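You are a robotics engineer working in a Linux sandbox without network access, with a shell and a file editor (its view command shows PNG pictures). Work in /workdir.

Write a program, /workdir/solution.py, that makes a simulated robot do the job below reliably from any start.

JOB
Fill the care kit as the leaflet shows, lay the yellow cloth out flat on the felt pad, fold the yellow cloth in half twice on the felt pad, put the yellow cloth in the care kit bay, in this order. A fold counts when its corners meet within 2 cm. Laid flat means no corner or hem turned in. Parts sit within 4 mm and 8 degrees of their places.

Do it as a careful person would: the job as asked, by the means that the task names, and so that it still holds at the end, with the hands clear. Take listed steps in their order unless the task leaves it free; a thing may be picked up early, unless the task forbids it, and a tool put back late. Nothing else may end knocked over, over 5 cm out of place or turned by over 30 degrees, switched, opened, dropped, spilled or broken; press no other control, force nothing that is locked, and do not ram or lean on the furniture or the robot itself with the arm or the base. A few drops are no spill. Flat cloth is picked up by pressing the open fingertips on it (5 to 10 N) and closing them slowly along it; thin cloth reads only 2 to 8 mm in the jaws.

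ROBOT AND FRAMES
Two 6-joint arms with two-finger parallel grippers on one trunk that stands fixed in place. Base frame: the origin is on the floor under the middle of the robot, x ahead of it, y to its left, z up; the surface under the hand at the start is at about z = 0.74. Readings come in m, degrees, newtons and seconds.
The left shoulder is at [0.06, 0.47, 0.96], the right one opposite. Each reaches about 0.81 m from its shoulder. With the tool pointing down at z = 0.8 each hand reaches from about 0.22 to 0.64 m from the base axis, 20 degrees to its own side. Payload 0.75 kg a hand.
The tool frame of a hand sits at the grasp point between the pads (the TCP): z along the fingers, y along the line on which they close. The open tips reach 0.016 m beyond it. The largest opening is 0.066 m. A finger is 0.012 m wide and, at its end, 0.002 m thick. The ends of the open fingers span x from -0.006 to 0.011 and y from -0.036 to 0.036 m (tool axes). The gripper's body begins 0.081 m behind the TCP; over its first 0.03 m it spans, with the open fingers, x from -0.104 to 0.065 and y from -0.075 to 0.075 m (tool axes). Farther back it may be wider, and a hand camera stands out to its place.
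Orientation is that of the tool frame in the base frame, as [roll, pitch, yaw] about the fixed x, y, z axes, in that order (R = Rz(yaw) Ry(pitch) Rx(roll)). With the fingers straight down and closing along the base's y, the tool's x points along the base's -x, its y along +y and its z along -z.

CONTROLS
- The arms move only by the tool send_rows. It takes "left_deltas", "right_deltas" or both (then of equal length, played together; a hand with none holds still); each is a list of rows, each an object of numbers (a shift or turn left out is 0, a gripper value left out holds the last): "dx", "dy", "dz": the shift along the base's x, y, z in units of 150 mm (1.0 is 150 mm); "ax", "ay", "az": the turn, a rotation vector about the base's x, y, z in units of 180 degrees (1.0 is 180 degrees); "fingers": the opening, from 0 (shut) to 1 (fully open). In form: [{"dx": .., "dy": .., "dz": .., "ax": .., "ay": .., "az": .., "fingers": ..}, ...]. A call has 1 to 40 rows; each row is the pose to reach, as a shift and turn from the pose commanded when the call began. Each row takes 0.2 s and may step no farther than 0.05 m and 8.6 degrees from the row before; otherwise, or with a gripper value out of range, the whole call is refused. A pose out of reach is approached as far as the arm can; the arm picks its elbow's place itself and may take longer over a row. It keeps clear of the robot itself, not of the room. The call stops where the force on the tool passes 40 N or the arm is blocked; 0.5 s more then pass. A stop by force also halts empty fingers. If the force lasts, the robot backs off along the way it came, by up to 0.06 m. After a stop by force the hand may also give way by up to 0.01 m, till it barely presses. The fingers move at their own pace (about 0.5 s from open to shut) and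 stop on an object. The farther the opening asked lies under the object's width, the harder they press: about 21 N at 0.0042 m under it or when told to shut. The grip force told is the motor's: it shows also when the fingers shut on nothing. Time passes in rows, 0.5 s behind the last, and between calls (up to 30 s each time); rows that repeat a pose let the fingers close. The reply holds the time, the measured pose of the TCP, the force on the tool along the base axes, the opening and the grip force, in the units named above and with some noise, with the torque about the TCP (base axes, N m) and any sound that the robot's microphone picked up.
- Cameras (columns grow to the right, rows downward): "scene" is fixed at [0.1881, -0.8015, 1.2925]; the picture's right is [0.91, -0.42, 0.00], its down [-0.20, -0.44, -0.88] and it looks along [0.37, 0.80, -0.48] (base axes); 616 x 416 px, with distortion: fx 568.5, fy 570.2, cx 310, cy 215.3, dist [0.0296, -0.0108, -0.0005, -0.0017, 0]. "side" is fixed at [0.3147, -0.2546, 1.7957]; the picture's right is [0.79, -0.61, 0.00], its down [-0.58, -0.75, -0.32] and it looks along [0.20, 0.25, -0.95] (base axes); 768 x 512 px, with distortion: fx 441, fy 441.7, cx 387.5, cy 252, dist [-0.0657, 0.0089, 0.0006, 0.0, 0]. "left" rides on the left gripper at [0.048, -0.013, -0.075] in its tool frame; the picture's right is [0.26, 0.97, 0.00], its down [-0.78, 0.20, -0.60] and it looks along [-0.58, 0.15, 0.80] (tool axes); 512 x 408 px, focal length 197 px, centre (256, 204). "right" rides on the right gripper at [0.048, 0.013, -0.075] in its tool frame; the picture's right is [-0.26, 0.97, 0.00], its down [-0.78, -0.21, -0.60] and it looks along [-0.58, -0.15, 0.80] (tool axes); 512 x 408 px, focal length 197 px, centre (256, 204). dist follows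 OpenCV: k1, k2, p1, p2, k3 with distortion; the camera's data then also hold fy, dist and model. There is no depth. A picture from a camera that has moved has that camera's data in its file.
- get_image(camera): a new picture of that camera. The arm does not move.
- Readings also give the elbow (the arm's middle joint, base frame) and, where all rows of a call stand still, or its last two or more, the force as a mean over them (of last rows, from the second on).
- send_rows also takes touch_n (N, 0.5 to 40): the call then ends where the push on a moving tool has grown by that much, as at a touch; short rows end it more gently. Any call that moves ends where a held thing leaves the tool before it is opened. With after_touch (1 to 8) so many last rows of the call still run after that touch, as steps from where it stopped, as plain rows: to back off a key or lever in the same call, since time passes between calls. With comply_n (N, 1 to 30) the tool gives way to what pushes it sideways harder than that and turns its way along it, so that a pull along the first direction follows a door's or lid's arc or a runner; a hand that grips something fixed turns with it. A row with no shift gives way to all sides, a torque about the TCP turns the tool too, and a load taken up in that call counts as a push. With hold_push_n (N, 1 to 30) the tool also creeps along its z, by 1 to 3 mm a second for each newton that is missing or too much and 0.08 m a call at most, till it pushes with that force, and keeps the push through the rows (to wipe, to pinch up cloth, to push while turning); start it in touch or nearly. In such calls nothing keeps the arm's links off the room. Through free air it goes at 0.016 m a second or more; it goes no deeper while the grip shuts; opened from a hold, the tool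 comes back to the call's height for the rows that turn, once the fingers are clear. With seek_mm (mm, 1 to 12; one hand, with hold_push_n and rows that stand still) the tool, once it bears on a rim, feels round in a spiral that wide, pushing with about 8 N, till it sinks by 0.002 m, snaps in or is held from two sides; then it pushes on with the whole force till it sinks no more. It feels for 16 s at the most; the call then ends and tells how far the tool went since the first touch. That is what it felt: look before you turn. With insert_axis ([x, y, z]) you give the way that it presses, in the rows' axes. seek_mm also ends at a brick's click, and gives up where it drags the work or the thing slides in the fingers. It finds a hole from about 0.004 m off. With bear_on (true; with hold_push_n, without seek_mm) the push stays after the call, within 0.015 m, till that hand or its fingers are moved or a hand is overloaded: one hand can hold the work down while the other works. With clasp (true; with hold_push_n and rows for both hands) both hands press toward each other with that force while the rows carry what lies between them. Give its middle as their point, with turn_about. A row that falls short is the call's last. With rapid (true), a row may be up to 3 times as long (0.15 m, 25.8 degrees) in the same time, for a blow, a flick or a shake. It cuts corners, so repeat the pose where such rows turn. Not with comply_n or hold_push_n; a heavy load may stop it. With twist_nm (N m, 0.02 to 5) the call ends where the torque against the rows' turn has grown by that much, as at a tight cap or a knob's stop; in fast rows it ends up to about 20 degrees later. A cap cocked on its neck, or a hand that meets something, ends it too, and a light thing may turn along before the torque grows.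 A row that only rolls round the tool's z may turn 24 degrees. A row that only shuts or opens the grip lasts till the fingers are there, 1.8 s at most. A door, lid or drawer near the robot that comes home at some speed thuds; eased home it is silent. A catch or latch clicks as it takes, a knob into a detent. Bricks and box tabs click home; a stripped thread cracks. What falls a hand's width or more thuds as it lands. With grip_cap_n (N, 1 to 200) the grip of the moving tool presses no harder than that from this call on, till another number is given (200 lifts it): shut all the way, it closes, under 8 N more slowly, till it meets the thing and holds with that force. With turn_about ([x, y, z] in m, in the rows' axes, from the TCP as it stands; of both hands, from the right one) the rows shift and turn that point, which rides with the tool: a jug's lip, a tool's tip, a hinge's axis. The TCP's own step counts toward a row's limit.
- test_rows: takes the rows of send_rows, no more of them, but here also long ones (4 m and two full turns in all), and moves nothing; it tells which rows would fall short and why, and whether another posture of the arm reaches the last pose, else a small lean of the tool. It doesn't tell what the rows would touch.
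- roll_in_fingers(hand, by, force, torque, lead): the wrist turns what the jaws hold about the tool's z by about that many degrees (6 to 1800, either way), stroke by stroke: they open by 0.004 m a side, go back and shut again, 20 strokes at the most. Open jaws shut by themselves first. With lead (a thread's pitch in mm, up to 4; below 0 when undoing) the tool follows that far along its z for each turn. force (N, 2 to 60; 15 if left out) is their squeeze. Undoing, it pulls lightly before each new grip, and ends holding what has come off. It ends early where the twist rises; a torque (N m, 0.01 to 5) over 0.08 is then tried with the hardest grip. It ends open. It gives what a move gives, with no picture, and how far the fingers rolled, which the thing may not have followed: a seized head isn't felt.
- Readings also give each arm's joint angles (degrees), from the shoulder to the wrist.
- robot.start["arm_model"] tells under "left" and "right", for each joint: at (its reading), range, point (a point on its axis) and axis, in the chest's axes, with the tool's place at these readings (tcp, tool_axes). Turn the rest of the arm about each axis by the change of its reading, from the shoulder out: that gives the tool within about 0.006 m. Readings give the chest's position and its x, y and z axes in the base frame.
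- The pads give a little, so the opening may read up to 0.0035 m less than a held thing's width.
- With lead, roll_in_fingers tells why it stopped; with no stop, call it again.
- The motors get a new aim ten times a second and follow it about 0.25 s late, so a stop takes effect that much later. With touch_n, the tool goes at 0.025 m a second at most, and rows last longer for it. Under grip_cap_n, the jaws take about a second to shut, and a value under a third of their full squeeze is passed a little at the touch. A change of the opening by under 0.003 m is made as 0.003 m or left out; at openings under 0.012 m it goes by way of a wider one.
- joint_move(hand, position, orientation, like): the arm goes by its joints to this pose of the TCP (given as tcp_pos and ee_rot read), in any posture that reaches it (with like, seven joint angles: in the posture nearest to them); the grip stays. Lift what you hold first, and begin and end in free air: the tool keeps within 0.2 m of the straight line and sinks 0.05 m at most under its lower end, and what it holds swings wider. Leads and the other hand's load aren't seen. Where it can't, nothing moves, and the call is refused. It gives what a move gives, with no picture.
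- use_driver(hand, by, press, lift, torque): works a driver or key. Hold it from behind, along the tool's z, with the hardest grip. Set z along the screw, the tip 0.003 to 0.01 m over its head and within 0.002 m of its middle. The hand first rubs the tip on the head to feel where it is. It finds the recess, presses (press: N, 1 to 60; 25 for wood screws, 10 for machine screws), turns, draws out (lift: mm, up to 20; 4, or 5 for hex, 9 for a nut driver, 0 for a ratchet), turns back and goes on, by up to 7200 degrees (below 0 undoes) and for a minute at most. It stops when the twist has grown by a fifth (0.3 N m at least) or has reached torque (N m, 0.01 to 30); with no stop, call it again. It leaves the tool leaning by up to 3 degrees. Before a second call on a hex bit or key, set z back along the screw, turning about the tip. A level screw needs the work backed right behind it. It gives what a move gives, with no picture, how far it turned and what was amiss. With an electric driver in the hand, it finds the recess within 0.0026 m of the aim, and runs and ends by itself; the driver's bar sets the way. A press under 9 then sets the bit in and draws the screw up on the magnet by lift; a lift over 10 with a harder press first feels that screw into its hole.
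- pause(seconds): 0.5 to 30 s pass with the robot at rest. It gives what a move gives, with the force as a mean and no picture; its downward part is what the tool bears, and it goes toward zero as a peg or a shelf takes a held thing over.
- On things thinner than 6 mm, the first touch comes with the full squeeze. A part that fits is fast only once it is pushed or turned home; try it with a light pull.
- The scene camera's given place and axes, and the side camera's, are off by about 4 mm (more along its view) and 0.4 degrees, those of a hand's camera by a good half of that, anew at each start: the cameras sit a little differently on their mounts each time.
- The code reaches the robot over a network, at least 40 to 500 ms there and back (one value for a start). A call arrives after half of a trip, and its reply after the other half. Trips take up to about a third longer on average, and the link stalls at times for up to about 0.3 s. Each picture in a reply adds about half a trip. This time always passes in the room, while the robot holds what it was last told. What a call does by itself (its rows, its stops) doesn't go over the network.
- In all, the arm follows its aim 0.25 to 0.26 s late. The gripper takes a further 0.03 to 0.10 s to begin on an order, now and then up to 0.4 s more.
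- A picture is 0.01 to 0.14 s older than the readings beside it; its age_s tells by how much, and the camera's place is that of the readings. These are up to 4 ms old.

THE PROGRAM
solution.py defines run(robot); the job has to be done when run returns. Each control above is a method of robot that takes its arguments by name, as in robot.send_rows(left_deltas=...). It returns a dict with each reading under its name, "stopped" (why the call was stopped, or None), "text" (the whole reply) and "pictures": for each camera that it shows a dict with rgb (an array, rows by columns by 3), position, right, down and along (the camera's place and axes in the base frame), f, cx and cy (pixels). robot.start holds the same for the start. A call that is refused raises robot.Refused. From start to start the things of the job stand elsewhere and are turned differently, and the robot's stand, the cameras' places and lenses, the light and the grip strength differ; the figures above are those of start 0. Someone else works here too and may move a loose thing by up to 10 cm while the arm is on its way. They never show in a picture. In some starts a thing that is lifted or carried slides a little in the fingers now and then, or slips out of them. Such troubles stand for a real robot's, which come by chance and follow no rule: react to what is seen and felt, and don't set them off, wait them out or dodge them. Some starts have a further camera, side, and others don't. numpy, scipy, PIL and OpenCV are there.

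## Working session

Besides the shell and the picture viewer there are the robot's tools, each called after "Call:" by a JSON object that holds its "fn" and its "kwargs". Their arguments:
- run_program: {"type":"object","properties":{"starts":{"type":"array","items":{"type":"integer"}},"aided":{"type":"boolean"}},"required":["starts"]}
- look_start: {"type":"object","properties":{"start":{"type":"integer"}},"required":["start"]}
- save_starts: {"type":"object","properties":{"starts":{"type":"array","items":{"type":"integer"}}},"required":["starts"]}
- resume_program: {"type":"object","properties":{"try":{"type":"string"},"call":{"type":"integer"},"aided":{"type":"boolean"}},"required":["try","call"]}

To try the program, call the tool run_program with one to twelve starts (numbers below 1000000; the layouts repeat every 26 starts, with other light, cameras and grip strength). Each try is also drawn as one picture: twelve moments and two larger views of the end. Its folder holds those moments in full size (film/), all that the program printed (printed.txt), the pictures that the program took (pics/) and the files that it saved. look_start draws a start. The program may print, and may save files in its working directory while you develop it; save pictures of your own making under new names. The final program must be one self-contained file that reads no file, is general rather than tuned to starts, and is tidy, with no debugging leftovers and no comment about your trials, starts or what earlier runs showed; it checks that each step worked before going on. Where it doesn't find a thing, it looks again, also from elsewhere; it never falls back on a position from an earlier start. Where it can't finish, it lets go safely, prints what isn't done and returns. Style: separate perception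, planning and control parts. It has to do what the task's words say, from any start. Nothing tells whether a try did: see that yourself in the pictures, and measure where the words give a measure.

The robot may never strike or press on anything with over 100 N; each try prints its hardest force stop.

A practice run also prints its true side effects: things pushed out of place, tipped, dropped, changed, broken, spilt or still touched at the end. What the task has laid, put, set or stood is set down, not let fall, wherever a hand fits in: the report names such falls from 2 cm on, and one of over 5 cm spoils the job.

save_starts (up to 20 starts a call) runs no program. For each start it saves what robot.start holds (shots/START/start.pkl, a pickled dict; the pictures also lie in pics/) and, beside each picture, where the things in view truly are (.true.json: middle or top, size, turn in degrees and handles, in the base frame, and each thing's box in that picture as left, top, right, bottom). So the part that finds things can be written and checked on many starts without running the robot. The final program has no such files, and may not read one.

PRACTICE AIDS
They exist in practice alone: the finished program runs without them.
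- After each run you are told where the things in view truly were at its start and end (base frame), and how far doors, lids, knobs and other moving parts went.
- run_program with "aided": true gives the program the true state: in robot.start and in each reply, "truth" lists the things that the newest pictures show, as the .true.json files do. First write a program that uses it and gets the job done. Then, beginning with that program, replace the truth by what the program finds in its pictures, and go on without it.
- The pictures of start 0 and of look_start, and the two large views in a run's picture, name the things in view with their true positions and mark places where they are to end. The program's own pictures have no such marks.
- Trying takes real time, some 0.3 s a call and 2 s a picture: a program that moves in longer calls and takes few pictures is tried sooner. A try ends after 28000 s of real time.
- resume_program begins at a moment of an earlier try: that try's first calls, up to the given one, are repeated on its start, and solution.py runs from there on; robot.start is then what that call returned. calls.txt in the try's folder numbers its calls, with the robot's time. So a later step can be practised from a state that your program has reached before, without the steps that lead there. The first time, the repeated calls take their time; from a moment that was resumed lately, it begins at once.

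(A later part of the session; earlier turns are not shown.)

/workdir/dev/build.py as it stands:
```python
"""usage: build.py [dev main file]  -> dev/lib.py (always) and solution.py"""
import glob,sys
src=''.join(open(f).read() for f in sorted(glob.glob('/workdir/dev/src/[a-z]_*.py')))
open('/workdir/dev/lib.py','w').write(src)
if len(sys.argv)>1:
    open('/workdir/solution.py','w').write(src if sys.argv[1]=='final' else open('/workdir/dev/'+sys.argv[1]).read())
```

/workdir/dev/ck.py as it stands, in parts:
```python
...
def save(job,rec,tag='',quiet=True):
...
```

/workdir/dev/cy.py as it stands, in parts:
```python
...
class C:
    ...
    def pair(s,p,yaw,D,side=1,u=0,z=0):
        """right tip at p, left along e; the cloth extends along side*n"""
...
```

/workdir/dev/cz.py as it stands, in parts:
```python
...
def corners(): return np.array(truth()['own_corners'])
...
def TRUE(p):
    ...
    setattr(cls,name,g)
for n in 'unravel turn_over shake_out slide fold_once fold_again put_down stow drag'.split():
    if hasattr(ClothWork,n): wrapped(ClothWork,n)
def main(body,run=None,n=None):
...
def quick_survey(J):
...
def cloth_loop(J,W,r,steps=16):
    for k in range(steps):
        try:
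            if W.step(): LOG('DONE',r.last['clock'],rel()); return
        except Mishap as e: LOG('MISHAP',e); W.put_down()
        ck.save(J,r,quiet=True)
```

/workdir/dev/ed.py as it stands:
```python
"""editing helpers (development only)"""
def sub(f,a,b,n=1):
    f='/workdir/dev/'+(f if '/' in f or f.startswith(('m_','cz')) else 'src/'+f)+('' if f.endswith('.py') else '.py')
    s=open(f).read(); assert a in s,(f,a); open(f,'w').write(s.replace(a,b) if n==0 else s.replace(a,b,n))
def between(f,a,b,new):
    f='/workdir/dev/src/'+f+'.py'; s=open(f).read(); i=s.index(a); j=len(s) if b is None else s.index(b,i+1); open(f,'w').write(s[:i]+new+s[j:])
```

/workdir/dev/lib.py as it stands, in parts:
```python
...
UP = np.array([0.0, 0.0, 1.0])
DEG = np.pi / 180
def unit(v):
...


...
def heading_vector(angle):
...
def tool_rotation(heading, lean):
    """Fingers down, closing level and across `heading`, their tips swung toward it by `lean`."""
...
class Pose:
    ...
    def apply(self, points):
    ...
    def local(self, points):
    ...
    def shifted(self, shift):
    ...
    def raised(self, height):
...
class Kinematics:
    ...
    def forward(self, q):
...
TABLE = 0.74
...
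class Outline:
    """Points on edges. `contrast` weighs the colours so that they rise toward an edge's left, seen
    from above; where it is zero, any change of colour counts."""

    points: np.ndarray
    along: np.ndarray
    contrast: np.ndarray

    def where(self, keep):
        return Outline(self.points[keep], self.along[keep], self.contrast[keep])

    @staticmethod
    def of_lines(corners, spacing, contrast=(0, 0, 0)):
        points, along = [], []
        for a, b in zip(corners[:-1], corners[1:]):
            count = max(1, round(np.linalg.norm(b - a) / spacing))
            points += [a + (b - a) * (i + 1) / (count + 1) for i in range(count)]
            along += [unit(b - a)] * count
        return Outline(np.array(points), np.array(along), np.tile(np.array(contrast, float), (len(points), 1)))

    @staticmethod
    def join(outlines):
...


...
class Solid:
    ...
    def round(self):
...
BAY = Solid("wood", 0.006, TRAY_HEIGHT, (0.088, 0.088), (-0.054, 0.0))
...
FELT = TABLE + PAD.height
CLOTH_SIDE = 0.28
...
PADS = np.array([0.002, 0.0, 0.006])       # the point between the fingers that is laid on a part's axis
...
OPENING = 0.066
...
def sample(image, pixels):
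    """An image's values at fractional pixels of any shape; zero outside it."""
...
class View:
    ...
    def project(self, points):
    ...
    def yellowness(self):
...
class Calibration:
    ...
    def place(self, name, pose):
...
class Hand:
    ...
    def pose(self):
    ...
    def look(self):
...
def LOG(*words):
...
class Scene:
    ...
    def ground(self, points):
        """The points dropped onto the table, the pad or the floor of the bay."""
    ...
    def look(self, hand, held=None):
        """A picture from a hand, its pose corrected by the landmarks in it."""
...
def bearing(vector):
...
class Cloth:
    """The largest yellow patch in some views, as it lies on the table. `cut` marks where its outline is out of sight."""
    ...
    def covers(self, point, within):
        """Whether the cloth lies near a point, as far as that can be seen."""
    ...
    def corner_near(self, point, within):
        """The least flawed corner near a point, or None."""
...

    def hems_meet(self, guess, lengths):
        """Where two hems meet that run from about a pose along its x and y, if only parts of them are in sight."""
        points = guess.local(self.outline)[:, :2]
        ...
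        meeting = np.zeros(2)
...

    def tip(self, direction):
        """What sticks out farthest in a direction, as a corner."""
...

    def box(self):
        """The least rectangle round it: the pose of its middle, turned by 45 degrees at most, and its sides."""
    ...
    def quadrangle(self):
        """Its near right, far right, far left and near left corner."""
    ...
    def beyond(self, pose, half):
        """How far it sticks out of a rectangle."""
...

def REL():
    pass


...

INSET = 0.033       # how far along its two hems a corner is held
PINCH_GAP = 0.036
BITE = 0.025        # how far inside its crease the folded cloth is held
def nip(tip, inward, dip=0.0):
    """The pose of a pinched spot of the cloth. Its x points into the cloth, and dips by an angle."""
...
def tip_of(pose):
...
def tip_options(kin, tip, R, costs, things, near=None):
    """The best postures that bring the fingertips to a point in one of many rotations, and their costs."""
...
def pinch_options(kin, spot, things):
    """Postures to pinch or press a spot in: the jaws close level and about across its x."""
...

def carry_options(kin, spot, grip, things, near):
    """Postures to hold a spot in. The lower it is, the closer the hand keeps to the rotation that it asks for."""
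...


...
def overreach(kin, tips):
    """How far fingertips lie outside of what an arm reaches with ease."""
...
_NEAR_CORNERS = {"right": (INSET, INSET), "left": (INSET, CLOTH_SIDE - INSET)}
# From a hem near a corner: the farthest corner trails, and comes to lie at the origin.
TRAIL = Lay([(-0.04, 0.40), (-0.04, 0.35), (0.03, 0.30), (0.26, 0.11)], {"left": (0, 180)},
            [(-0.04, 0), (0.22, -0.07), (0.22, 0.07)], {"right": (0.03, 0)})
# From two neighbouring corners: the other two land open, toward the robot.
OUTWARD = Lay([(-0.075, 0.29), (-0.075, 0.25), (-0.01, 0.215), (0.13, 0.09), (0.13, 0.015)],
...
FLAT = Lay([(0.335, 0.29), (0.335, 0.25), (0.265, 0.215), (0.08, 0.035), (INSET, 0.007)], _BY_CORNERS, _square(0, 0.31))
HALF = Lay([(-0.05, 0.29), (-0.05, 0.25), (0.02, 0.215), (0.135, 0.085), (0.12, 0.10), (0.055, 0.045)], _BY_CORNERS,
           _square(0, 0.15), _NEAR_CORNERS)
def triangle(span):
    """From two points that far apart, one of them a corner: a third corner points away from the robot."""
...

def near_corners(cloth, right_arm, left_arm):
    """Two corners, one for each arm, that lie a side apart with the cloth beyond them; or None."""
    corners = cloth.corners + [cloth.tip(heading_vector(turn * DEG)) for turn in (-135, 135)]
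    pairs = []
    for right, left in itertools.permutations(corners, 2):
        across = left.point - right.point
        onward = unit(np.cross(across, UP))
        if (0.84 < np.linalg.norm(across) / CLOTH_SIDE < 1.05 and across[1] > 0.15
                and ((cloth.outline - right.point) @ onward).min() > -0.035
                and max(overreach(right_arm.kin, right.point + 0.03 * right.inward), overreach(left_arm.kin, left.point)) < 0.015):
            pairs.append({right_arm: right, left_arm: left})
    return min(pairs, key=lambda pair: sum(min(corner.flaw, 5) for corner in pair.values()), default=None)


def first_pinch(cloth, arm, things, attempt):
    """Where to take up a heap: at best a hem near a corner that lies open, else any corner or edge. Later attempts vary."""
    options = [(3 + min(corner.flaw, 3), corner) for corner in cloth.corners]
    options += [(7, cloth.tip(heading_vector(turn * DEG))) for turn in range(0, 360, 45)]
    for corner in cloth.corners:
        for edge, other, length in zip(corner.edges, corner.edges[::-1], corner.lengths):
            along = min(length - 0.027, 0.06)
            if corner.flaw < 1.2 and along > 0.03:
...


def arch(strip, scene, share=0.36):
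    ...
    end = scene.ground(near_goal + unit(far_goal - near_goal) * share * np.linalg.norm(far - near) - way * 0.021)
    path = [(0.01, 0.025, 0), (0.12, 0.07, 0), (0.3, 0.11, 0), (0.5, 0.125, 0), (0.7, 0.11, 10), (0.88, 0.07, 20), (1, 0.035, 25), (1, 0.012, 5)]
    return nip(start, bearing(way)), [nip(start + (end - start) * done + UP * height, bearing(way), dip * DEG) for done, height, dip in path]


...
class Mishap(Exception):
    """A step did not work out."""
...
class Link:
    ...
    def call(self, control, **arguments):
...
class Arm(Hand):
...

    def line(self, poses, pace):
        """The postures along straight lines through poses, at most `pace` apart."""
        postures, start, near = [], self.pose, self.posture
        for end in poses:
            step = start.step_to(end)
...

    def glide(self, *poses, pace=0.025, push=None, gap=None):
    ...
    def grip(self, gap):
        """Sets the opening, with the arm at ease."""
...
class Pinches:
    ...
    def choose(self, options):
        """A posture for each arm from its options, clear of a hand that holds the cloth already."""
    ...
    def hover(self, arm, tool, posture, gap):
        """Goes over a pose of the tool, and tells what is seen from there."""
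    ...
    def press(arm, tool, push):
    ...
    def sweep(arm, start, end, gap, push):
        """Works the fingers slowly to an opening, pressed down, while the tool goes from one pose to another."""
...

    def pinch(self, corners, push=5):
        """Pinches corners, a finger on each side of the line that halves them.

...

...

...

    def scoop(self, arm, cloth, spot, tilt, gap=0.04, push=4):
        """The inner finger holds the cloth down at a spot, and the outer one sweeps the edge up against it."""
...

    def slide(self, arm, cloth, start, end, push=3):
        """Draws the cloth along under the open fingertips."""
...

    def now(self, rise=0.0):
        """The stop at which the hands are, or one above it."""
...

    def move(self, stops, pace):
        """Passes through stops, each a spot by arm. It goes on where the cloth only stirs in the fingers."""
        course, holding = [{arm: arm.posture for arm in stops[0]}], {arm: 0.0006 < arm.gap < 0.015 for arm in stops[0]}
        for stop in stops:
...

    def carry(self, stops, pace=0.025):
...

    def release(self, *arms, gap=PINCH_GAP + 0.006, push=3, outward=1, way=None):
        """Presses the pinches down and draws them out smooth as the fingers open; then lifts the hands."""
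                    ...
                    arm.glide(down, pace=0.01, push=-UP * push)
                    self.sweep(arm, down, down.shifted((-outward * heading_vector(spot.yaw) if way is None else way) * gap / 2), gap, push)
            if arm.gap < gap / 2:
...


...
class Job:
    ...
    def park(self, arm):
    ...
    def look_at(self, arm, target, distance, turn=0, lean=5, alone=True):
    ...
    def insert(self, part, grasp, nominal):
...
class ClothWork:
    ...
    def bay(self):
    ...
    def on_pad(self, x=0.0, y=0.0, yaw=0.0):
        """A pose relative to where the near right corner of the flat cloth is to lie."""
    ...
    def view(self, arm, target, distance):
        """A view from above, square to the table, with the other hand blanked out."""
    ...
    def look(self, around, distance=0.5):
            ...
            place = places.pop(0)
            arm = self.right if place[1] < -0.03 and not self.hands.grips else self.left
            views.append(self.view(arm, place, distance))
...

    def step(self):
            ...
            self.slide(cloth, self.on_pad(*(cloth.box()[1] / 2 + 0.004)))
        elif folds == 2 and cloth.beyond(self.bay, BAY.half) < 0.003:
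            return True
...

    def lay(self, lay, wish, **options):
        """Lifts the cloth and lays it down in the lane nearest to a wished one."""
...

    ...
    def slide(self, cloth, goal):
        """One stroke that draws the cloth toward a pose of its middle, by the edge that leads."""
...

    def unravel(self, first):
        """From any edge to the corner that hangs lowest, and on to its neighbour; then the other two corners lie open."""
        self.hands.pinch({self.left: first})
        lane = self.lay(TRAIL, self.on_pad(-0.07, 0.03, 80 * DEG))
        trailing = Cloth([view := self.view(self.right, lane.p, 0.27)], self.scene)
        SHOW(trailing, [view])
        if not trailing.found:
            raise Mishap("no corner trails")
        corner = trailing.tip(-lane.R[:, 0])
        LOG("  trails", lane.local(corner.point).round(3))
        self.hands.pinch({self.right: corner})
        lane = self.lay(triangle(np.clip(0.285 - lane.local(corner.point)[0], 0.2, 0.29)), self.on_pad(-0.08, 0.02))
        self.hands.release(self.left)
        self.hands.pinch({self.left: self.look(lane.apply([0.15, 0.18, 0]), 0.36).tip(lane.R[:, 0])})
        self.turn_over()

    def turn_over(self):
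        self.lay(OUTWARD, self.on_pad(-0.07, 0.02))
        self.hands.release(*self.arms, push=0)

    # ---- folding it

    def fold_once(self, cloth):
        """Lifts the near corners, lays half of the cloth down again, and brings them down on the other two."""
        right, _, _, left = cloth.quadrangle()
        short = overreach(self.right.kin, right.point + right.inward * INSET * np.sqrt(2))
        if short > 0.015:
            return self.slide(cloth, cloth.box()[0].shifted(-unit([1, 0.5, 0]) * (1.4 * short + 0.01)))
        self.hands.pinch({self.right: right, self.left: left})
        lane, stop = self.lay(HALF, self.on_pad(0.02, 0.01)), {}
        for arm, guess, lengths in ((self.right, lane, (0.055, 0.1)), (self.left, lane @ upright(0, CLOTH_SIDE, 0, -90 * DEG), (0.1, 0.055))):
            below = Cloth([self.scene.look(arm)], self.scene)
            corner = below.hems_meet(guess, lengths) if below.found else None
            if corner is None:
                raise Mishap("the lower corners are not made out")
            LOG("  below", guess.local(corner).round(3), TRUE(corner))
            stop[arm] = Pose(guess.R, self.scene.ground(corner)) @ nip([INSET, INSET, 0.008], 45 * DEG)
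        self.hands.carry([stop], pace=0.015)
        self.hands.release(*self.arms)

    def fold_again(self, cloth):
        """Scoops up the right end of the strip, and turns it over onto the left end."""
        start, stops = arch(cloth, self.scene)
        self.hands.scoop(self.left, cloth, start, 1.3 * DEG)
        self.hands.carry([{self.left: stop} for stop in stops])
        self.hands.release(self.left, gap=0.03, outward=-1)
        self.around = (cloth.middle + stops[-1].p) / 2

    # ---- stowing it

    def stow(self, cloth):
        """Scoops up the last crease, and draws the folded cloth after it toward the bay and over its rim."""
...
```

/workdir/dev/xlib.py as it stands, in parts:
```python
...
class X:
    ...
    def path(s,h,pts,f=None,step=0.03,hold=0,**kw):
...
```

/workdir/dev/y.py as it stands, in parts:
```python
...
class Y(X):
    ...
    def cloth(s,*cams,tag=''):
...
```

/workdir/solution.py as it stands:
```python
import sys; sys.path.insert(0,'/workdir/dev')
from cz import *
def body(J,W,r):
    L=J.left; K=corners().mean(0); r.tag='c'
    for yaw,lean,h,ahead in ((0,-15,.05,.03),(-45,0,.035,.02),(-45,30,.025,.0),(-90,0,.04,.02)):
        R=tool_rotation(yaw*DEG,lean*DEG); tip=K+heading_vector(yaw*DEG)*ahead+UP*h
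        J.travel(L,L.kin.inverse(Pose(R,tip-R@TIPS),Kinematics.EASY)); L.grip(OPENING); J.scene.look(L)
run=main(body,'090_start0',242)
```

```bash
cd /workdir/dev; grep -h -A1 "fold_again" ../runs/083_start{1,2,13}/log.txt -A4 | grep -E "scoop|pressed"; python - <<'E'
from ed import *
# ---------- perception
between('c_sight','    def hems_meet(','    def tip(','')
sub('c_sight','''def REL():''','''def hanging_tip(views, top):
    """Where to catch the lowest tip of the cloth that hangs from a point, or None if it is not seen."""
    across = np.arange(-0.1, 0.1, 0.003)
    grid = top + np.stack(np.meshgrid(across, across, np.arange(-0.42, -0.08, 0.003)), -1).reshape(-1, 3)
    seen = np.array([sample(np.dstack([view.clear, view.yellowness()]), view.project(grid)) for view in views])
    clear, yellow = seen[..., 0] > 0.99, seen[..., 1] > 0.33
    hull = grid[(yellow | ~clear).all(0) & (clear.sum(0) > 1)]
    if len(hull) < 200:
        return None
    lowest = hull[np.argsort(hull[:, 2])[:5]].mean(0)
    near = hull[np.linalg.norm((hull - lowest - UP * 0.022) * [1, 1, 6], axis=1) < 0.035]
    return near.mean(0) if len(near) else None


def REL():''')
# ---------- planning
sub('d_zcloth','INSET = 0.033 ','INSET = 0.036 ')
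sub('d_zcloth','PINCH_GAP = 0.036','PINCH_GAP = 0.042')
sub('d_zcloth','''def carry_options(''','''def catch_options(kin, point, things):
    """Postures to take hold of a hanging tip in, with the fingers about level."""
    turn, lean = np.array(list(itertools.product(range(0, 71, 5), range(70, 101, 5)))).T
    R = tool_rotation(bearing(point - kin.shoulder) - kin.side * turn * DEG, lean * DEG)
    return tip_options(kin, point, R, ((turn - 40) / 30) ** 2 + ((lean - 85) / 12) ** 2, things)


def carry_options(''')
between('d_zcloth','# From a hem near a corner: the farthest','# From two neighbouring','')
sub('d_zcloth','''(0.135, 0.085), (0.12, 0.10), (0.055, 0.045)], _BY_CORNERS,''','''(0.135, 0.085), (0.12, 0.095)], _BY_CORNERS,''')
between('d_zcloth','def near_corners(','def first_pinch(','''def near_corners(cloth, right_arm, left_arm):
    """Two corners, one for each arm, that lie a side apart with the cloth spread beyond them; or None."""
    pairs = []
    for right, left in itertools.permutations(cloth.corners, 2):
        across = left.point - right.point
        onward = unit(np.cross(across, UP))
        if (0.86 < np.linalg.norm(across) / CLOTH_SIDE < 1.05 and across[1] > 0.15 and cloth.area > 0.5 * CLOTH_SIDE ** 2
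                and min(right.flaw, left.flaw) < 1.3 and ((cloth.outline - right.point) @ onward).min() > -0.035
                and max(overreach(right_arm.kin, right.point + 0.03 * right.inward), overreach(left_arm.kin, left.point)) < 0.015):
            pairs.append({right_arm: right, left_arm: left})
    return min(pairs, key=lambda pair: sum(min(corner.flaw, 5) for corner in pair.values()), default=None)


def neighbour(cloth, held):
    """The cleanest open corner that lies a side away from a held one, or None."""
    options = [corner for corner in cloth.corners if corner.flaw < 1.5 and 0.2 < np.linalg.norm(corner.point - held) < 0.3
               and corner.inward @ unit(held - corner.point) > 0.3]
    return min(options, key=lambda corner: corner.flaw + abs(np.linalg.norm(corner.point - held) - 0.26) / 0.02, default=None)


''')
between('d_zcloth','    path = [(0.01, 0.025, 0), (0.12','    return nip(start, bearing(way))','''    path = [(0.02, 0.02, 10), (0.1, 0.04, 35), (0.3, 0.05, 50), (0.6, 0.05, 50), (0.9, 0.045, 50), (1, 0.035, 45), (1, 0.012, 35)]
''')
# ---------- control
sub('e_zcloth','''    def release(self, *arms, gap=PINCH_GAP + 0.006, push=3, outward=1, way=None):''','''    def release(self, *arms, gap=PINCH_GAP + 0.004, push=3, outward=1):''')
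sub('e_zcloth','''down.shifted((-outward * heading_vector(spot.yaw) if way is None else way) * gap / 2), gap, push)''','''down.shifted(-outward * heading_vector(spot.yaw) * gap / 2), gap, push)''')
between('e_zcloth','    def pinch(','    def scoop(','''    def pinch(self, corners):
        """Pinches corners, a finger on each side of the line that halves them.

        The hand goes inward as it shuts, so that the fingers don't pull on the hems."""
        def spot(corner):
            depth = INSET * np.sqrt(2) if corner.angle < 130 * DEG else 0.022
            return nip(self.scene.ground(corner.point + corner.inward * depth), bearing(corner.inward))

        postures = self.choose({arm: pinch_options(arm.kin, spot(corner), self.obstacles) for arm, corner in corners.items()})
        for arm, corner in corners.items():
            shut, point = arm.kin.forward(postures[arm]), corner.point
            travel = corner.inward * PINCH_GAP / 2 * (corner.angle < 130 * DEG)
            for gap, push in ((PINCH_GAP, 5), (PINCH_GAP + 0.006, 8), (PINCH_GAP + 0.012, 8)):
                seen = self.hover(arm, shut.shifted(-travel), postures[arm], gap)
                closer = seen.corner_near(point, 0.022) if corner.angle < np.pi else None
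                if closer and closer.flaw < max(1, corner.flaw):
                    shut, point = shut.shifted((closer.point - point) * [1, 1, 0]), closer.point
                elif not seen.covers(tip_of(shut), 0.006):
                    raise Mishap("the corner is no longer where it was")
                self.press(arm, shut.shifted(-travel), push)
                self.sweep(arm, shut.shifted(-travel), shut, 0, push)
                LOG("  pinch", arm.hand, closer and round(closer.flaw, 1), TRUE(point), ((tip_of(arm.pose) - tip_of(shut)) * 1000).round().tolist(), "gap", arm.gap)
                if self.holds(arm):
                    break
                arm.glide(arm.pose.raised(0.03))
            self.grips[arm] = spot(corner).R.T @ shut.R
            self.check(arm)
        self.carry([self.now(0.025)])

    def catch(self, arm, views, top):
        """Takes hold of the lowest tip of the cloth that hangs from a point. Tells whether it did."""
        tip = hanging_tip(views, top)
        if tip is None:
            return False
        posture = self.choose({arm: catch_options(arm.kin, tip, self.obstacles)})[arm]
        tool = arm.kin.forward(posture)
        before = tool.shifted(-0.08 * tool.R[:, 2])
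        self.travel(arm, arm.line([before], 1, posture)[-1])
        closer = hanging_tip(views + [arm.look()], top)
        LOG("  catch", (tip - top).round(3), closer is not None and ((closer - tip) * 1000).round(), TRUE(tip))
        if closer is not None:
            arm.glide(tool.shifted(closer - tool.apply(PADS)), pace=0.015)
            arm.grip(0)
        LOG("  caught", arm.gap, TRUE(tip_of(arm.pose)))
        if self.holds(arm):
            self.grips[arm] = tool_rotation(0, 35 * DEG)
        else:
            arm.glide(before, gap=OPENING)
        return arm in self.grips

''')
between('e_zcloth','''    @staticmethod
    def check(''','    def move(','''    @staticmethod
    def holds(arm):
        return 0.0006 < arm.gap < 0.018

    def check(self, *arms):
        if not all(map(self.holds, arms)):
            raise Mishap("the cloth is not in the fingers")

''')
sub('e_zcloth','{arm: 0.0006 < arm.gap < 0.015 for arm in stops[0]}','{arm: self.holds(arm) for arm in stops[0]}')
sub('e_control','''    def line(self, poses, pace):
        """The postures along straight lines through poses, at most `pace` apart."""
        postures, start, near = [], self.pose, self.posture
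''','''    def line(self, poses, pace, origin=None):
        """The postures along straight lines from a posture through poses, at most `pace` apart."""
        near = self.posture if origin is None else origin
        postures, start = [], self.kin.forward(near)
''')
# ---------- job
between('g_cloth','    def lay(','    def slide(','''    def lay(self, lay, wish):
        """Lifts the cloth and lays it down in the lane nearest to a wished one."""
        lane = lay.lane(self.scene, self.arms, wish)
        stops = lay.stops(lane, self.hands.grips)
        self.around = lane.apply([*np.mean(lay.area, axis=0), 0])
        self.hands.carry(stops[:1], pace=0.035)
        self.job.link.call("pause", seconds=0.7)
        self.hands.carry(stops[1:])
        return lane

    def put_down(self):
        """Lets go of the cloth, after trailing it down if it hangs."""
        hands = self.hands
        for arm in [arm for arm in hands.grips if not hands.holds(arm)]:
            hands.release(arm, push=0)
            self.job.park(arm)
        if any(spot.p[2] > FELT + 0.08 for spot in hands.now().values()):
            tips = np.array([spot.p for spot in hands.now().values()])
            self.lay(triangle(max(0.15, np.linalg.norm(tips[0] - tips[-1]))), self.on_pad(-0.08, 0.02))
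        if hands.grips:
            hands.release(*hands.grips, push=0)

''')
between('g_cloth','    def unravel(','    def turn_over(','''    def unravel(self, first):
        """From any edge to the corner that hangs lowest, and on to its neighbour; then the other two corners lie open."""
        self.hands.pinch({self.left: first})
        top = np.array([0.46, 0.12, TABLE + 0.6])
        rise = self.hands.now(0.3)
        self.hands.carry([rise, {self.left: nip(top, rise[self.left].yaw)}], pace=0.04)
        for turns in ((30, -15), (45, 0), (20, -30)):
            views = [self.job.look_at(self.right, top - UP * 0.29, 0.3, turn, 60, alone=False) for turn in turns]
            if self.hands.catch(self.right, views, top):
                break
        else:
            self.job.park(self.right)
            raise Mishap("no corner is caught")
        lane = self.lay(triangle(max(0.2, top[2] - self.right.pose.p[2] - 0.025)), self.on_pad(-0.08, 0.02))
        self.hands.release(self.left, push=0)
        corner = neighbour(self.look(lane.apply([0.15, 0.18, 0]), 0.36), tip_of(self.right.pose))
        if corner is None:
            raise Mishap("no corner lies next to the held one")
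        self.hands.pinch({self.left: corner})
        self.turn_over()

''')
between('g_cloth','    def fold_once(','    def fold_again(','''    def fold_once(self, cloth):
        """Lifts the near corners, lays half of the cloth down again, and brings them down on the other two."""
        right, _, _, left = cloth.quadrangle()
        short = overreach(self.right.kin, right.point + right.inward * INSET * np.sqrt(2))
        if short > 0.03:
            return self.slide(cloth, cloth.box()[0].shifted(-unit([1, 0.5, 0]) * (1.4 * short - 0.01)))
        self.hands.pinch({self.right: right, self.left: left})
        for _ in range(4):
            if below := self.lower_corners(self.lay(HALF, self.on_pad(0.02, 0.01))):
                across = unit(below[self.left] - below[self.right])
                onward = np.cross(across, UP)
                self.hands.carry([{arm: nip(self.scene.ground(below[arm]) + INSET * (onward + side * across) + UP * 0.008,
                                            bearing(onward + side * across)) for arm, side in ((self.right, 1), (self.left, -1))}], pace=0.015)
                LOG("  over", REL())
                return self.hands.release(*self.arms)
        raise Mishap("the lower corners don't lie open")

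    def lower_corners(self, lane):
        """The corners of the half that lies, by arm, from the hands turned to face each other; None unless both lie open."""
        sides = {self.right: (0, 1), self.left: (CLOTH_SIDE, -1)}
        self.hands.carry([{arm: lane @ nip([0.08, y + side * INSET, 0.05], side * 90 * DEG) for arm, (y, side) in sides.items()}])
        below = {arm: Cloth([self.scene.look(arm)], self.scene).corner_near(lane.apply([0, y, 0]), 0.05) for arm, (y, _) in sides.items()}
        LOG("  below", [corner and ((lane.local(corner.point) * 1000).round().tolist(), round(corner.flaw, 1), TRUE(corner.point)) for corner in below.values()])
        if all(corner and corner.flaw < 1.4 for corner in below.values()):
            if np.linalg.norm(below[self.left].point - below[self.right].point) > CLOTH_SIDE - 0.018:
                return {arm: corner.point for arm, corner in below.items()}
        return None

''')
sub('g_cloth','elif folds == 2 and cloth.beyond(self.bay, BAY.half) < 0.003:','elif folds == 2 and cloth.beyond(self.bay, BAY.half) < 0.012:')
sub('g_cloth','''self.right if place[1] < -0.03 and not self.hands.grips''','''self.right if place[1] < self.bay.p[1] + 0.07 and not self.hands.grips''')
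sub('cz','''for n in 'unravel''','''for n in 'lower_corners unravel''')
sub('cz','''        except Mishap as e: LOG('MISHAP',e); W.put_down()
''','''        except Mishap as e:
            LOG('MISHAP',e)
            try: W.put_down()
            except Mishap as e: LOG('MISHAP2',e); return
''')
E
cat > m_c1.py <<'E'
import sys; sys.path.insert(0,'/workdir/dev')
from cz import *
def body(J,W,r):
    if not J.scene.things: quick_survey(J); ck.save(J,r)
    cloth_loop(J,W,r,2)
run=main(body,'083_start5',25)
E
grep -m1 ^ck ../runs/083_start5/log.txt; python build.py m_c1.py
```

```text
  pressed [-1.1  0.2  0.5]
  scoop left [-0.8 -1.4  1.9] gap 0.0022
  pressed [ 1.2 -0.7  1.2]
  scoop left [-1.2 -2.1  2.3] gap 0.0018
ck 25
```

```bash
cd /workdir; cat dev/m_c1.py; cat dev/cz.py; wc -l dev/src/*.py
```

```text
import sys; sys.path.insert(0,'/workdir/dev')
from cz import *
def body(J,W,r):
    if not J.scene.things: quick_survey(J); ck.save(J,r)
    cloth_loop(J,W,r,2)
run=main(body,'083_start5',25)
"""cloth pipeline helpers (development only)"""
import sys; sys.path.insert(0,'/workdir/dev')
import lib
from lib import *
from rec import *
import traceback,ck
STATE={}
def truth():
    r=STATE['r']; t=r.truth.get('yellow cloth')
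    return t
def corners(): return np.array(truth()['own_corners'])
def SHOW(c,views,size=300,half=.21):
    r=STATE['r']; v=views[-1]
    m=c.middle if c.found else v.on_level(np.array([256,115.]),FELT)
    g=np.stack(np.meshgrid(np.linspace(m[1]+half,m[1]-half,size),np.linspace(m[0]+half,m[0]-half,size)),-1)[...,::-1]; g=np.dstack([g,np.full((size,size),FELT)])
    im=np.clip(sample(v.rgb,v.project(g))*.85,0,255).astype(np.uint8).copy()
    px=lambda p:tuple(np.round([(m[1]+half-p[1])/2/half*(size-1),(m[0]+half-p[0])/2/half*(size-1)]).astype(int).tolist())
    if c.found:
        for p in c.outline[c.cut][::4]: cv2.circle(im,px(p),0,(255,0,255),-1)
        for k in c.corners:
            if k.flaw<2.5: cv2.putText(im,f'{k.flaw:.1f}',px(k.point-k.inward*.02+[-.005,.015,0]),0,.4,(0,255,0) if k.flaw<1 else (255,255,255),1)
    t=truth()
    if t:
        for k in corners(): cv2.circle(im,px(k),2,(255,0,0),-1)
    cv2.putText(im,f"{r.n} {r.tag} {c.area/.0784:.2f} {t and t['lies_open']}",(2,12),0,.42,(255,60,60),1)
    cv2.imwrite(f'show_{r.n:04d}.png',im[...,::-1])
lib.SHOW=SHOW
def TRUE(p):
    if not truth(): return None
    d=p-corners(); d=d[np.argmin(np.linalg.norm(d,axis=1))]; return (d*1000).round().astype(int).tolist()
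lib.TRUE=TRUE
def wrapped(cls,name):
    f=getattr(cls,name)
    def g(s,*a,**k):
        r=STATE['r']; r.tag=name; lib.LOG(f'[{r.n}] t={r.last["clock"]:.0f} {name}'); return f(s,*a,**k)
    setattr(cls,name,g)
for n in 'lower_corners unravel turn_over shake_out slide fold_once fold_again put_down stow drag'.split():
    if hasattr(ClothWork,n): wrapped(ClothWork,n)
def main(body,run=None,n=None):
    def run_(robot):
        r=STATE['r']=Rec(robot)
        if run: J=ck.load(r,run,n)
        else: J=Job(r)
        if not hasattr(J,'W'): J.W=ClothWork(J)
        try: body(J,J.W,r)
        except Exception: print(traceback.format_exc()[-500:])
        ck.save(J,r); r.done()
    return run_
def quick_survey(J):
    tray = J.find_landmark("tray", J.right, [(0.53, -0.08), (0.5, 0.1), (0.55, -0.3)])
    for view in ((0.28, 60, 0), (0.30, -50, 20), (0.33, 0, 40)): J.look_at(J.right, tray, *view)
    for view in ((0.32, 0, 15), (0.30, -40, 35)): J.look_at(J.left, tray, *view)
    pad = J.find_landmark("pad", J.left, [(0.55, tray[1] + 0.32), (0.55, 0.4), (0.5, 0.15)])
    views=[J.look_at(J.left, pad, *view) for view in ((0.30, 60, 0), (0.30, -60, 10), (0.33, 20, 30))]
    J.scene.find("leaflet", views)
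def spread(groups=None):
    K=corners(); D=cdist(K,K); return np.sort(D[np.triu_indices(4,1)]*1000).round().astype(int).tolist()
def rel():
    K=corners(); return ((K-K[0])*1000).round().astype(int).tolist(), round(float(K[0,2]),3), spread()
lib.REL=lambda: truth() and (truth()["lies_open"],*rel()[::2])
def close(J,W,r,tag,at,d=.2):
    r.tag=tag; W.view(J.left,np.array(at),d)
def cloth_loop(J,W,r,steps=16):
    for k in range(steps):
        try:
            if W.step(): LOG('DONE',r.last['clock'],rel()); return
        except Mishap as e:
            LOG('MISHAP',e)
            try: W.put_down()
            except Mishap as e: LOG('MISHAP2',e); return
        ck.save(J,r,quiet=True)
   193 dev/src/a_geometry.py
   295 dev/src/b_models.py
   602 dev/src/c_perception.py
   169 dev/src/c_sight.py
   203 dev/src/d_planning.py
   235 dev/src/d_zcloth.py
   144 dev/src/e_control.py
   188 dev/src/e_zcloth.py
   157 dev/src/f_job.py
   202 dev/src/g_cloth.py
  2388 total
```

```bash
cd /workdir; cat dev/src/g_cloth.py
```

```text
# ======================================================================================
# The job: the cloth
# ======================================================================================


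class ClothWork:
    """Looks at the cloth, takes the one step that its state asks for, and looks again.

    `stage` is the last state that was seen on the pad: None, or the number of folds."""

    def __init__(self, job):
        self.job, self.scene = job, job.scene
        self.left, self.right = self.arms = job.arms
        self.hands = Pinches(job.scene, job.travel)
        self.around, self.stage, self.unravelled = None, None, 0

    @property
    def pad(self):
        pose = self.scene.things["pad"].pose
        return upright(*pose.p[:2], FELT, wrap(pose.yaw, np.pi))

    @property
    def bay(self):
        pose = self.scene.things["tray"].pose @ upright(*BAY.centre, BAY.bottom)
        return upright(*pose.p, wrap(pose.yaw, np.pi / 2))

    def on_pad(self, x=0.0, y=0.0, yaw=0.0):
        """A pose relative to where the near right corner of the flat cloth is to lie."""
        return self.pad @ upright(*(np.array([0.014 + x, 0.016 + y]) - PAD.solids[0].half), 0, yaw)

    def view(self, arm, target, distance):
        """A view from above, square to the table, with the other hand blanked out."""
        other = self.job.other(arm)
        turn = -15 - bearing(target - arm.kin.shoulder) / DEG if arm is self.left else 0
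        view = self.job.look_at(arm, target, distance, turn, -5, alone=other not in self.hands.grips)
        view.hide_arm(other)
        return view

    def look(self, around, distance=0.5):
        """The cloth, from as many views as it takes to see all of it."""
        views, places = [], [around, self.pad.p, self.pad.p - [0.22, 0, 0], self.bay.p]
        while places and len(views) < 5:
            place = places.pop(0)
            arm = self.right if place[1] < self.bay.p[1] + 0.07 and not self.hands.grips else self.left
            views.append(self.view(arm, place, distance))
            cloth = Cloth(views, self.scene)
            if cloth.found and (not cloth.cut.any() or self.hands.grips or len(views) == 5):
                SHOW(cloth, views)
                return cloth
            if cloth.found:
                places.insert(0, cloth.outline[cloth.cut].mean(0))
        raise Mishap("the cloth is not found")

    def step(self):
        """Tells whether the cloth lies folded in the bay, and otherwise brings it a step nearer to that."""
        if self.around is None:
            self.around = self.pad.p
            self.scene.table_edge = table_edge(self.view(self.left, self.pad.p - [0.25, 0, 0], 0.4))
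        cloth = self.look(self.around, 0.5 if self.stage is None else 0.36)
        self.around, folds = cloth.middle, cloth.folds()
        if folds is None or (folds > 0 and (self.stage is None or folds > self.stage + 1)):
            self.stage = None
            self.open_up(cloth)
        elif folds != self.stage and cloth.beyond(self.pad, PAD.solids[0].half) > -0.002:
            self.slide(cloth, self.on_pad(*(cloth.box()[1] / 2 + 0.004)))
        elif folds == 2 and cloth.beyond(self.bay, BAY.half) < 0.012:
            return True
        else:
            self.stage = folds
            (self.fold_once, self.fold_again, self.stow)[folds](cloth)
        return False

    def lay(self, lay, wish):
        """Lifts the cloth and lays it down in the lane nearest to a wished one."""
        lane = lay.lane(self.scene, self.arms, wish)
        stops = lay.stops(lane, self.hands.grips)
        self.around = lane.apply([*np.mean(lay.area, axis=0), 0])
        self.hands.carry(stops[:1], pace=0.035)
        self.job.link.call("pause", seconds=0.7)
        self.hands.carry(stops[1:])
        return lane

    def put_down(self):
        """Lets go of the cloth, after trailing it down if it hangs."""
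        hands = self.hands
        for arm in [arm for arm in hands.grips if not hands.holds(arm)]:
            hands.release(arm, push=0)
            self.job.park(arm)
        if any(spot.p[2] > FELT + 0.08 for spot in hands.now().values()):
            tips = np.array([spot.p for spot in hands.now().values()])
            self.lay(triangle(max(0.15, np.linalg.norm(tips[0] - tips[-1]))), self.on_pad(-0.08, 0.02))
        if hands.grips:
            hands.release(*hands.grips, push=0)

    def slide(self, cloth, goal):
        """One stroke that draws the cloth toward a pose of its middle, by the edge that leads."""
        box, sides = cloth.box()
        way = unit(goal.R.T @ (goal.p - box.p) * [1, 1, 0])
        handle = way / np.max(np.abs(way[:2]) / (sides / 2 - 0.025))
        handle = handle - way * 0.035 * np.abs(np.sin(2 * bearing(way)))
        start, end = box.apply(handle), goal.apply(handle)
        stroke = unit((end - start) * [1, 1, 0]) * min(np.linalg.norm((end - start)[:2]) + 0.008, 0.12)
        LOG("  slide", start.round(3), end.round(3), round(box.yaw / DEG))
        self.hands.slide(self.left, cloth, start, start + stroke)
        self.around = cloth.middle + stroke

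    # ---- laying it out

    def open_up(self, cloth):
        if pair := near_corners(cloth, self.right, self.left):
            self.hands.pinch(pair)
            if max(corner.flaw for corner in pair.values()) < 1.3:
                self.lay(FLAT, self.on_pad())
                self.hands.release(*self.arms)
            else:
                self.turn_over()
        else:
            self.unravelled += 1
            self.unravel(first_pinch(cloth, self.left, self.hands.obstacles, self.unravelled))

    def unravel(self, first):
        """From any edge to the corner that hangs lowest, and on to its neighbour; then the other two corners lie open."""
        self.hands.pinch({self.left: first})
        top = np.array([0.46, 0.12, TABLE + 0.6])
        rise = self.hands.now(0.3)
        self.hands.carry([rise, {self.left: nip(top, rise[self.left].yaw)}], pace=0.04)
        for turns in ((30, -15), (45, 0), (20, -30)):
            views = [self.job.look_at(self.right, top - UP * 0.29, 0.3, turn, 60, alone=False) for turn in turns]
            if self.hands.catch(self.right, views, top):
                break
        else:
            self.job.park(self.right)
            raise Mishap("no corner is caught")
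        lane = self.lay(triangle(max(0.2, top[2] - self.right.pose.p[2] - 0.025)), self.on_pad(-0.08, 0.02))
        self.hands.release(self.left, push=0)
        corner = neighbour(self.look(lane.apply([0.15, 0.18, 0]), 0.36), tip_of(self.right.pose))
        if corner is None:
            raise Mishap("no corner lies next to the held one")
        self.hands.pinch({self.left: corner})
        self.turn_over()

    def turn_over(self):
        self.lay(OUTWARD, self.on_pad(-0.07, 0.02))
        self.hands.release(*self.arms, push=0)

    # ---- folding it

    def fold_once(self, cloth):
        """Lifts the near corners, lays half of the cloth down again, and brings them down on the other two."""
        right, _, _, left = cloth.quadrangle()
        short = overreach(self.right.kin, right.point + right.inward * INSET * np.sqrt(2))
        if short > 0.03:
            return self.slide(cloth, cloth.box()[0].shifted(-unit([1, 0.5, 0]) * (1.4 * short - 0.01)))
        self.hands.pinch({self.right: right, self.left: left})
        for _ in range(4):
            if below := self.lower_corners(self.lay(HALF, self.on_pad(0.02, 0.01))):
                across = unit(below[self.left] - below[self.right])
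                onward = np.cross(across, UP)
                self.hands.carry([{arm: nip(self.scene.ground(below[arm]) + INSET * (onward + side * across) + UP * 0.008,
                                            bearing(onward + side * across)) for arm, side in ((self.right, 1), (self.left, -1))}], pace=0.015)
                LOG("  over", REL())
                return self.hands.release(*self.arms)
        raise Mishap("the lower corners don't lie open")

    def lower_corners(self, lane):
        """The corners of the half that lies, by arm, from the hands turned to face each other; None unless both lie open."""
        sides = {self.right: (0, 1), self.left: (CLOTH_SIDE, -1)}
        self.hands.carry([{arm: lane @ nip([0.08, y + side * INSET, 0.05], side * 90 * DEG) for arm, (y, side) in sides.items()}])
        below = {arm: Cloth([self.scene.look(arm)], self.scene).corner_near(lane.apply([0, y, 0]), 0.05) for arm, (y, _) in sides.items()}
        LOG("  below", [corner and ((lane.local(corner.point) * 1000).round().tolist(), round(corner.flaw, 1), TRUE(corner.point)) for corner in below.values()])
        if all(corner and corner.flaw < 1.4 for corner in below.values()):
            if np.linalg.norm(below[self.left].point - below[self.right].point) > CLOTH_SIDE - 0.018:
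                return {arm: corner.point for arm, corner in below.items()}
        return None

    def fold_again(self, cloth):
        """Scoops up the right end of the strip, and turns it over onto the left end."""
        start, stops = arch(cloth, self.scene)
        self.hands.scoop(self.left, cloth, start, 1.3 * DEG)
        self.hands.carry([{self.left: stop} for stop in stops])
        self.hands.release(self.left, gap=0.03, outward=-1)
        self.around = (cloth.middle + stops[-1].p) / 2

    # ---- stowing it

    def stow(self, cloth):
        """Scoops up the last crease, and draws the folded cloth after it toward the bay and over its rim."""
        near, far = (corner.point for corner in cloth.quadrangle()[:2])
        inward = unit(np.cross(UP, far - near))
        start = nip(self.scene.ground((near + far) / 2 + inward * BITE), bearing(inward))
        arm, stops = drag(start, self.bay, self.right, self.left, self.hands.obstacles)
        LOG("  stow", arm.hand, [self.bay.local(stop.p).round(3).tolist() for stop in stops])
        self.hands.scoop(arm, cloth, start, 3 * DEG, gap=2 * BITE)
        self.hands.carry([{arm: stop} for stop in stops], pace=0.015)
        self.hands.release(arm, gap=0.03, push=2)
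        self.around = stops[-1].apply([CLOTH_SIDE / 4 - BITE, 0, 0])


def SHOW(cloth, views):
    pass
```

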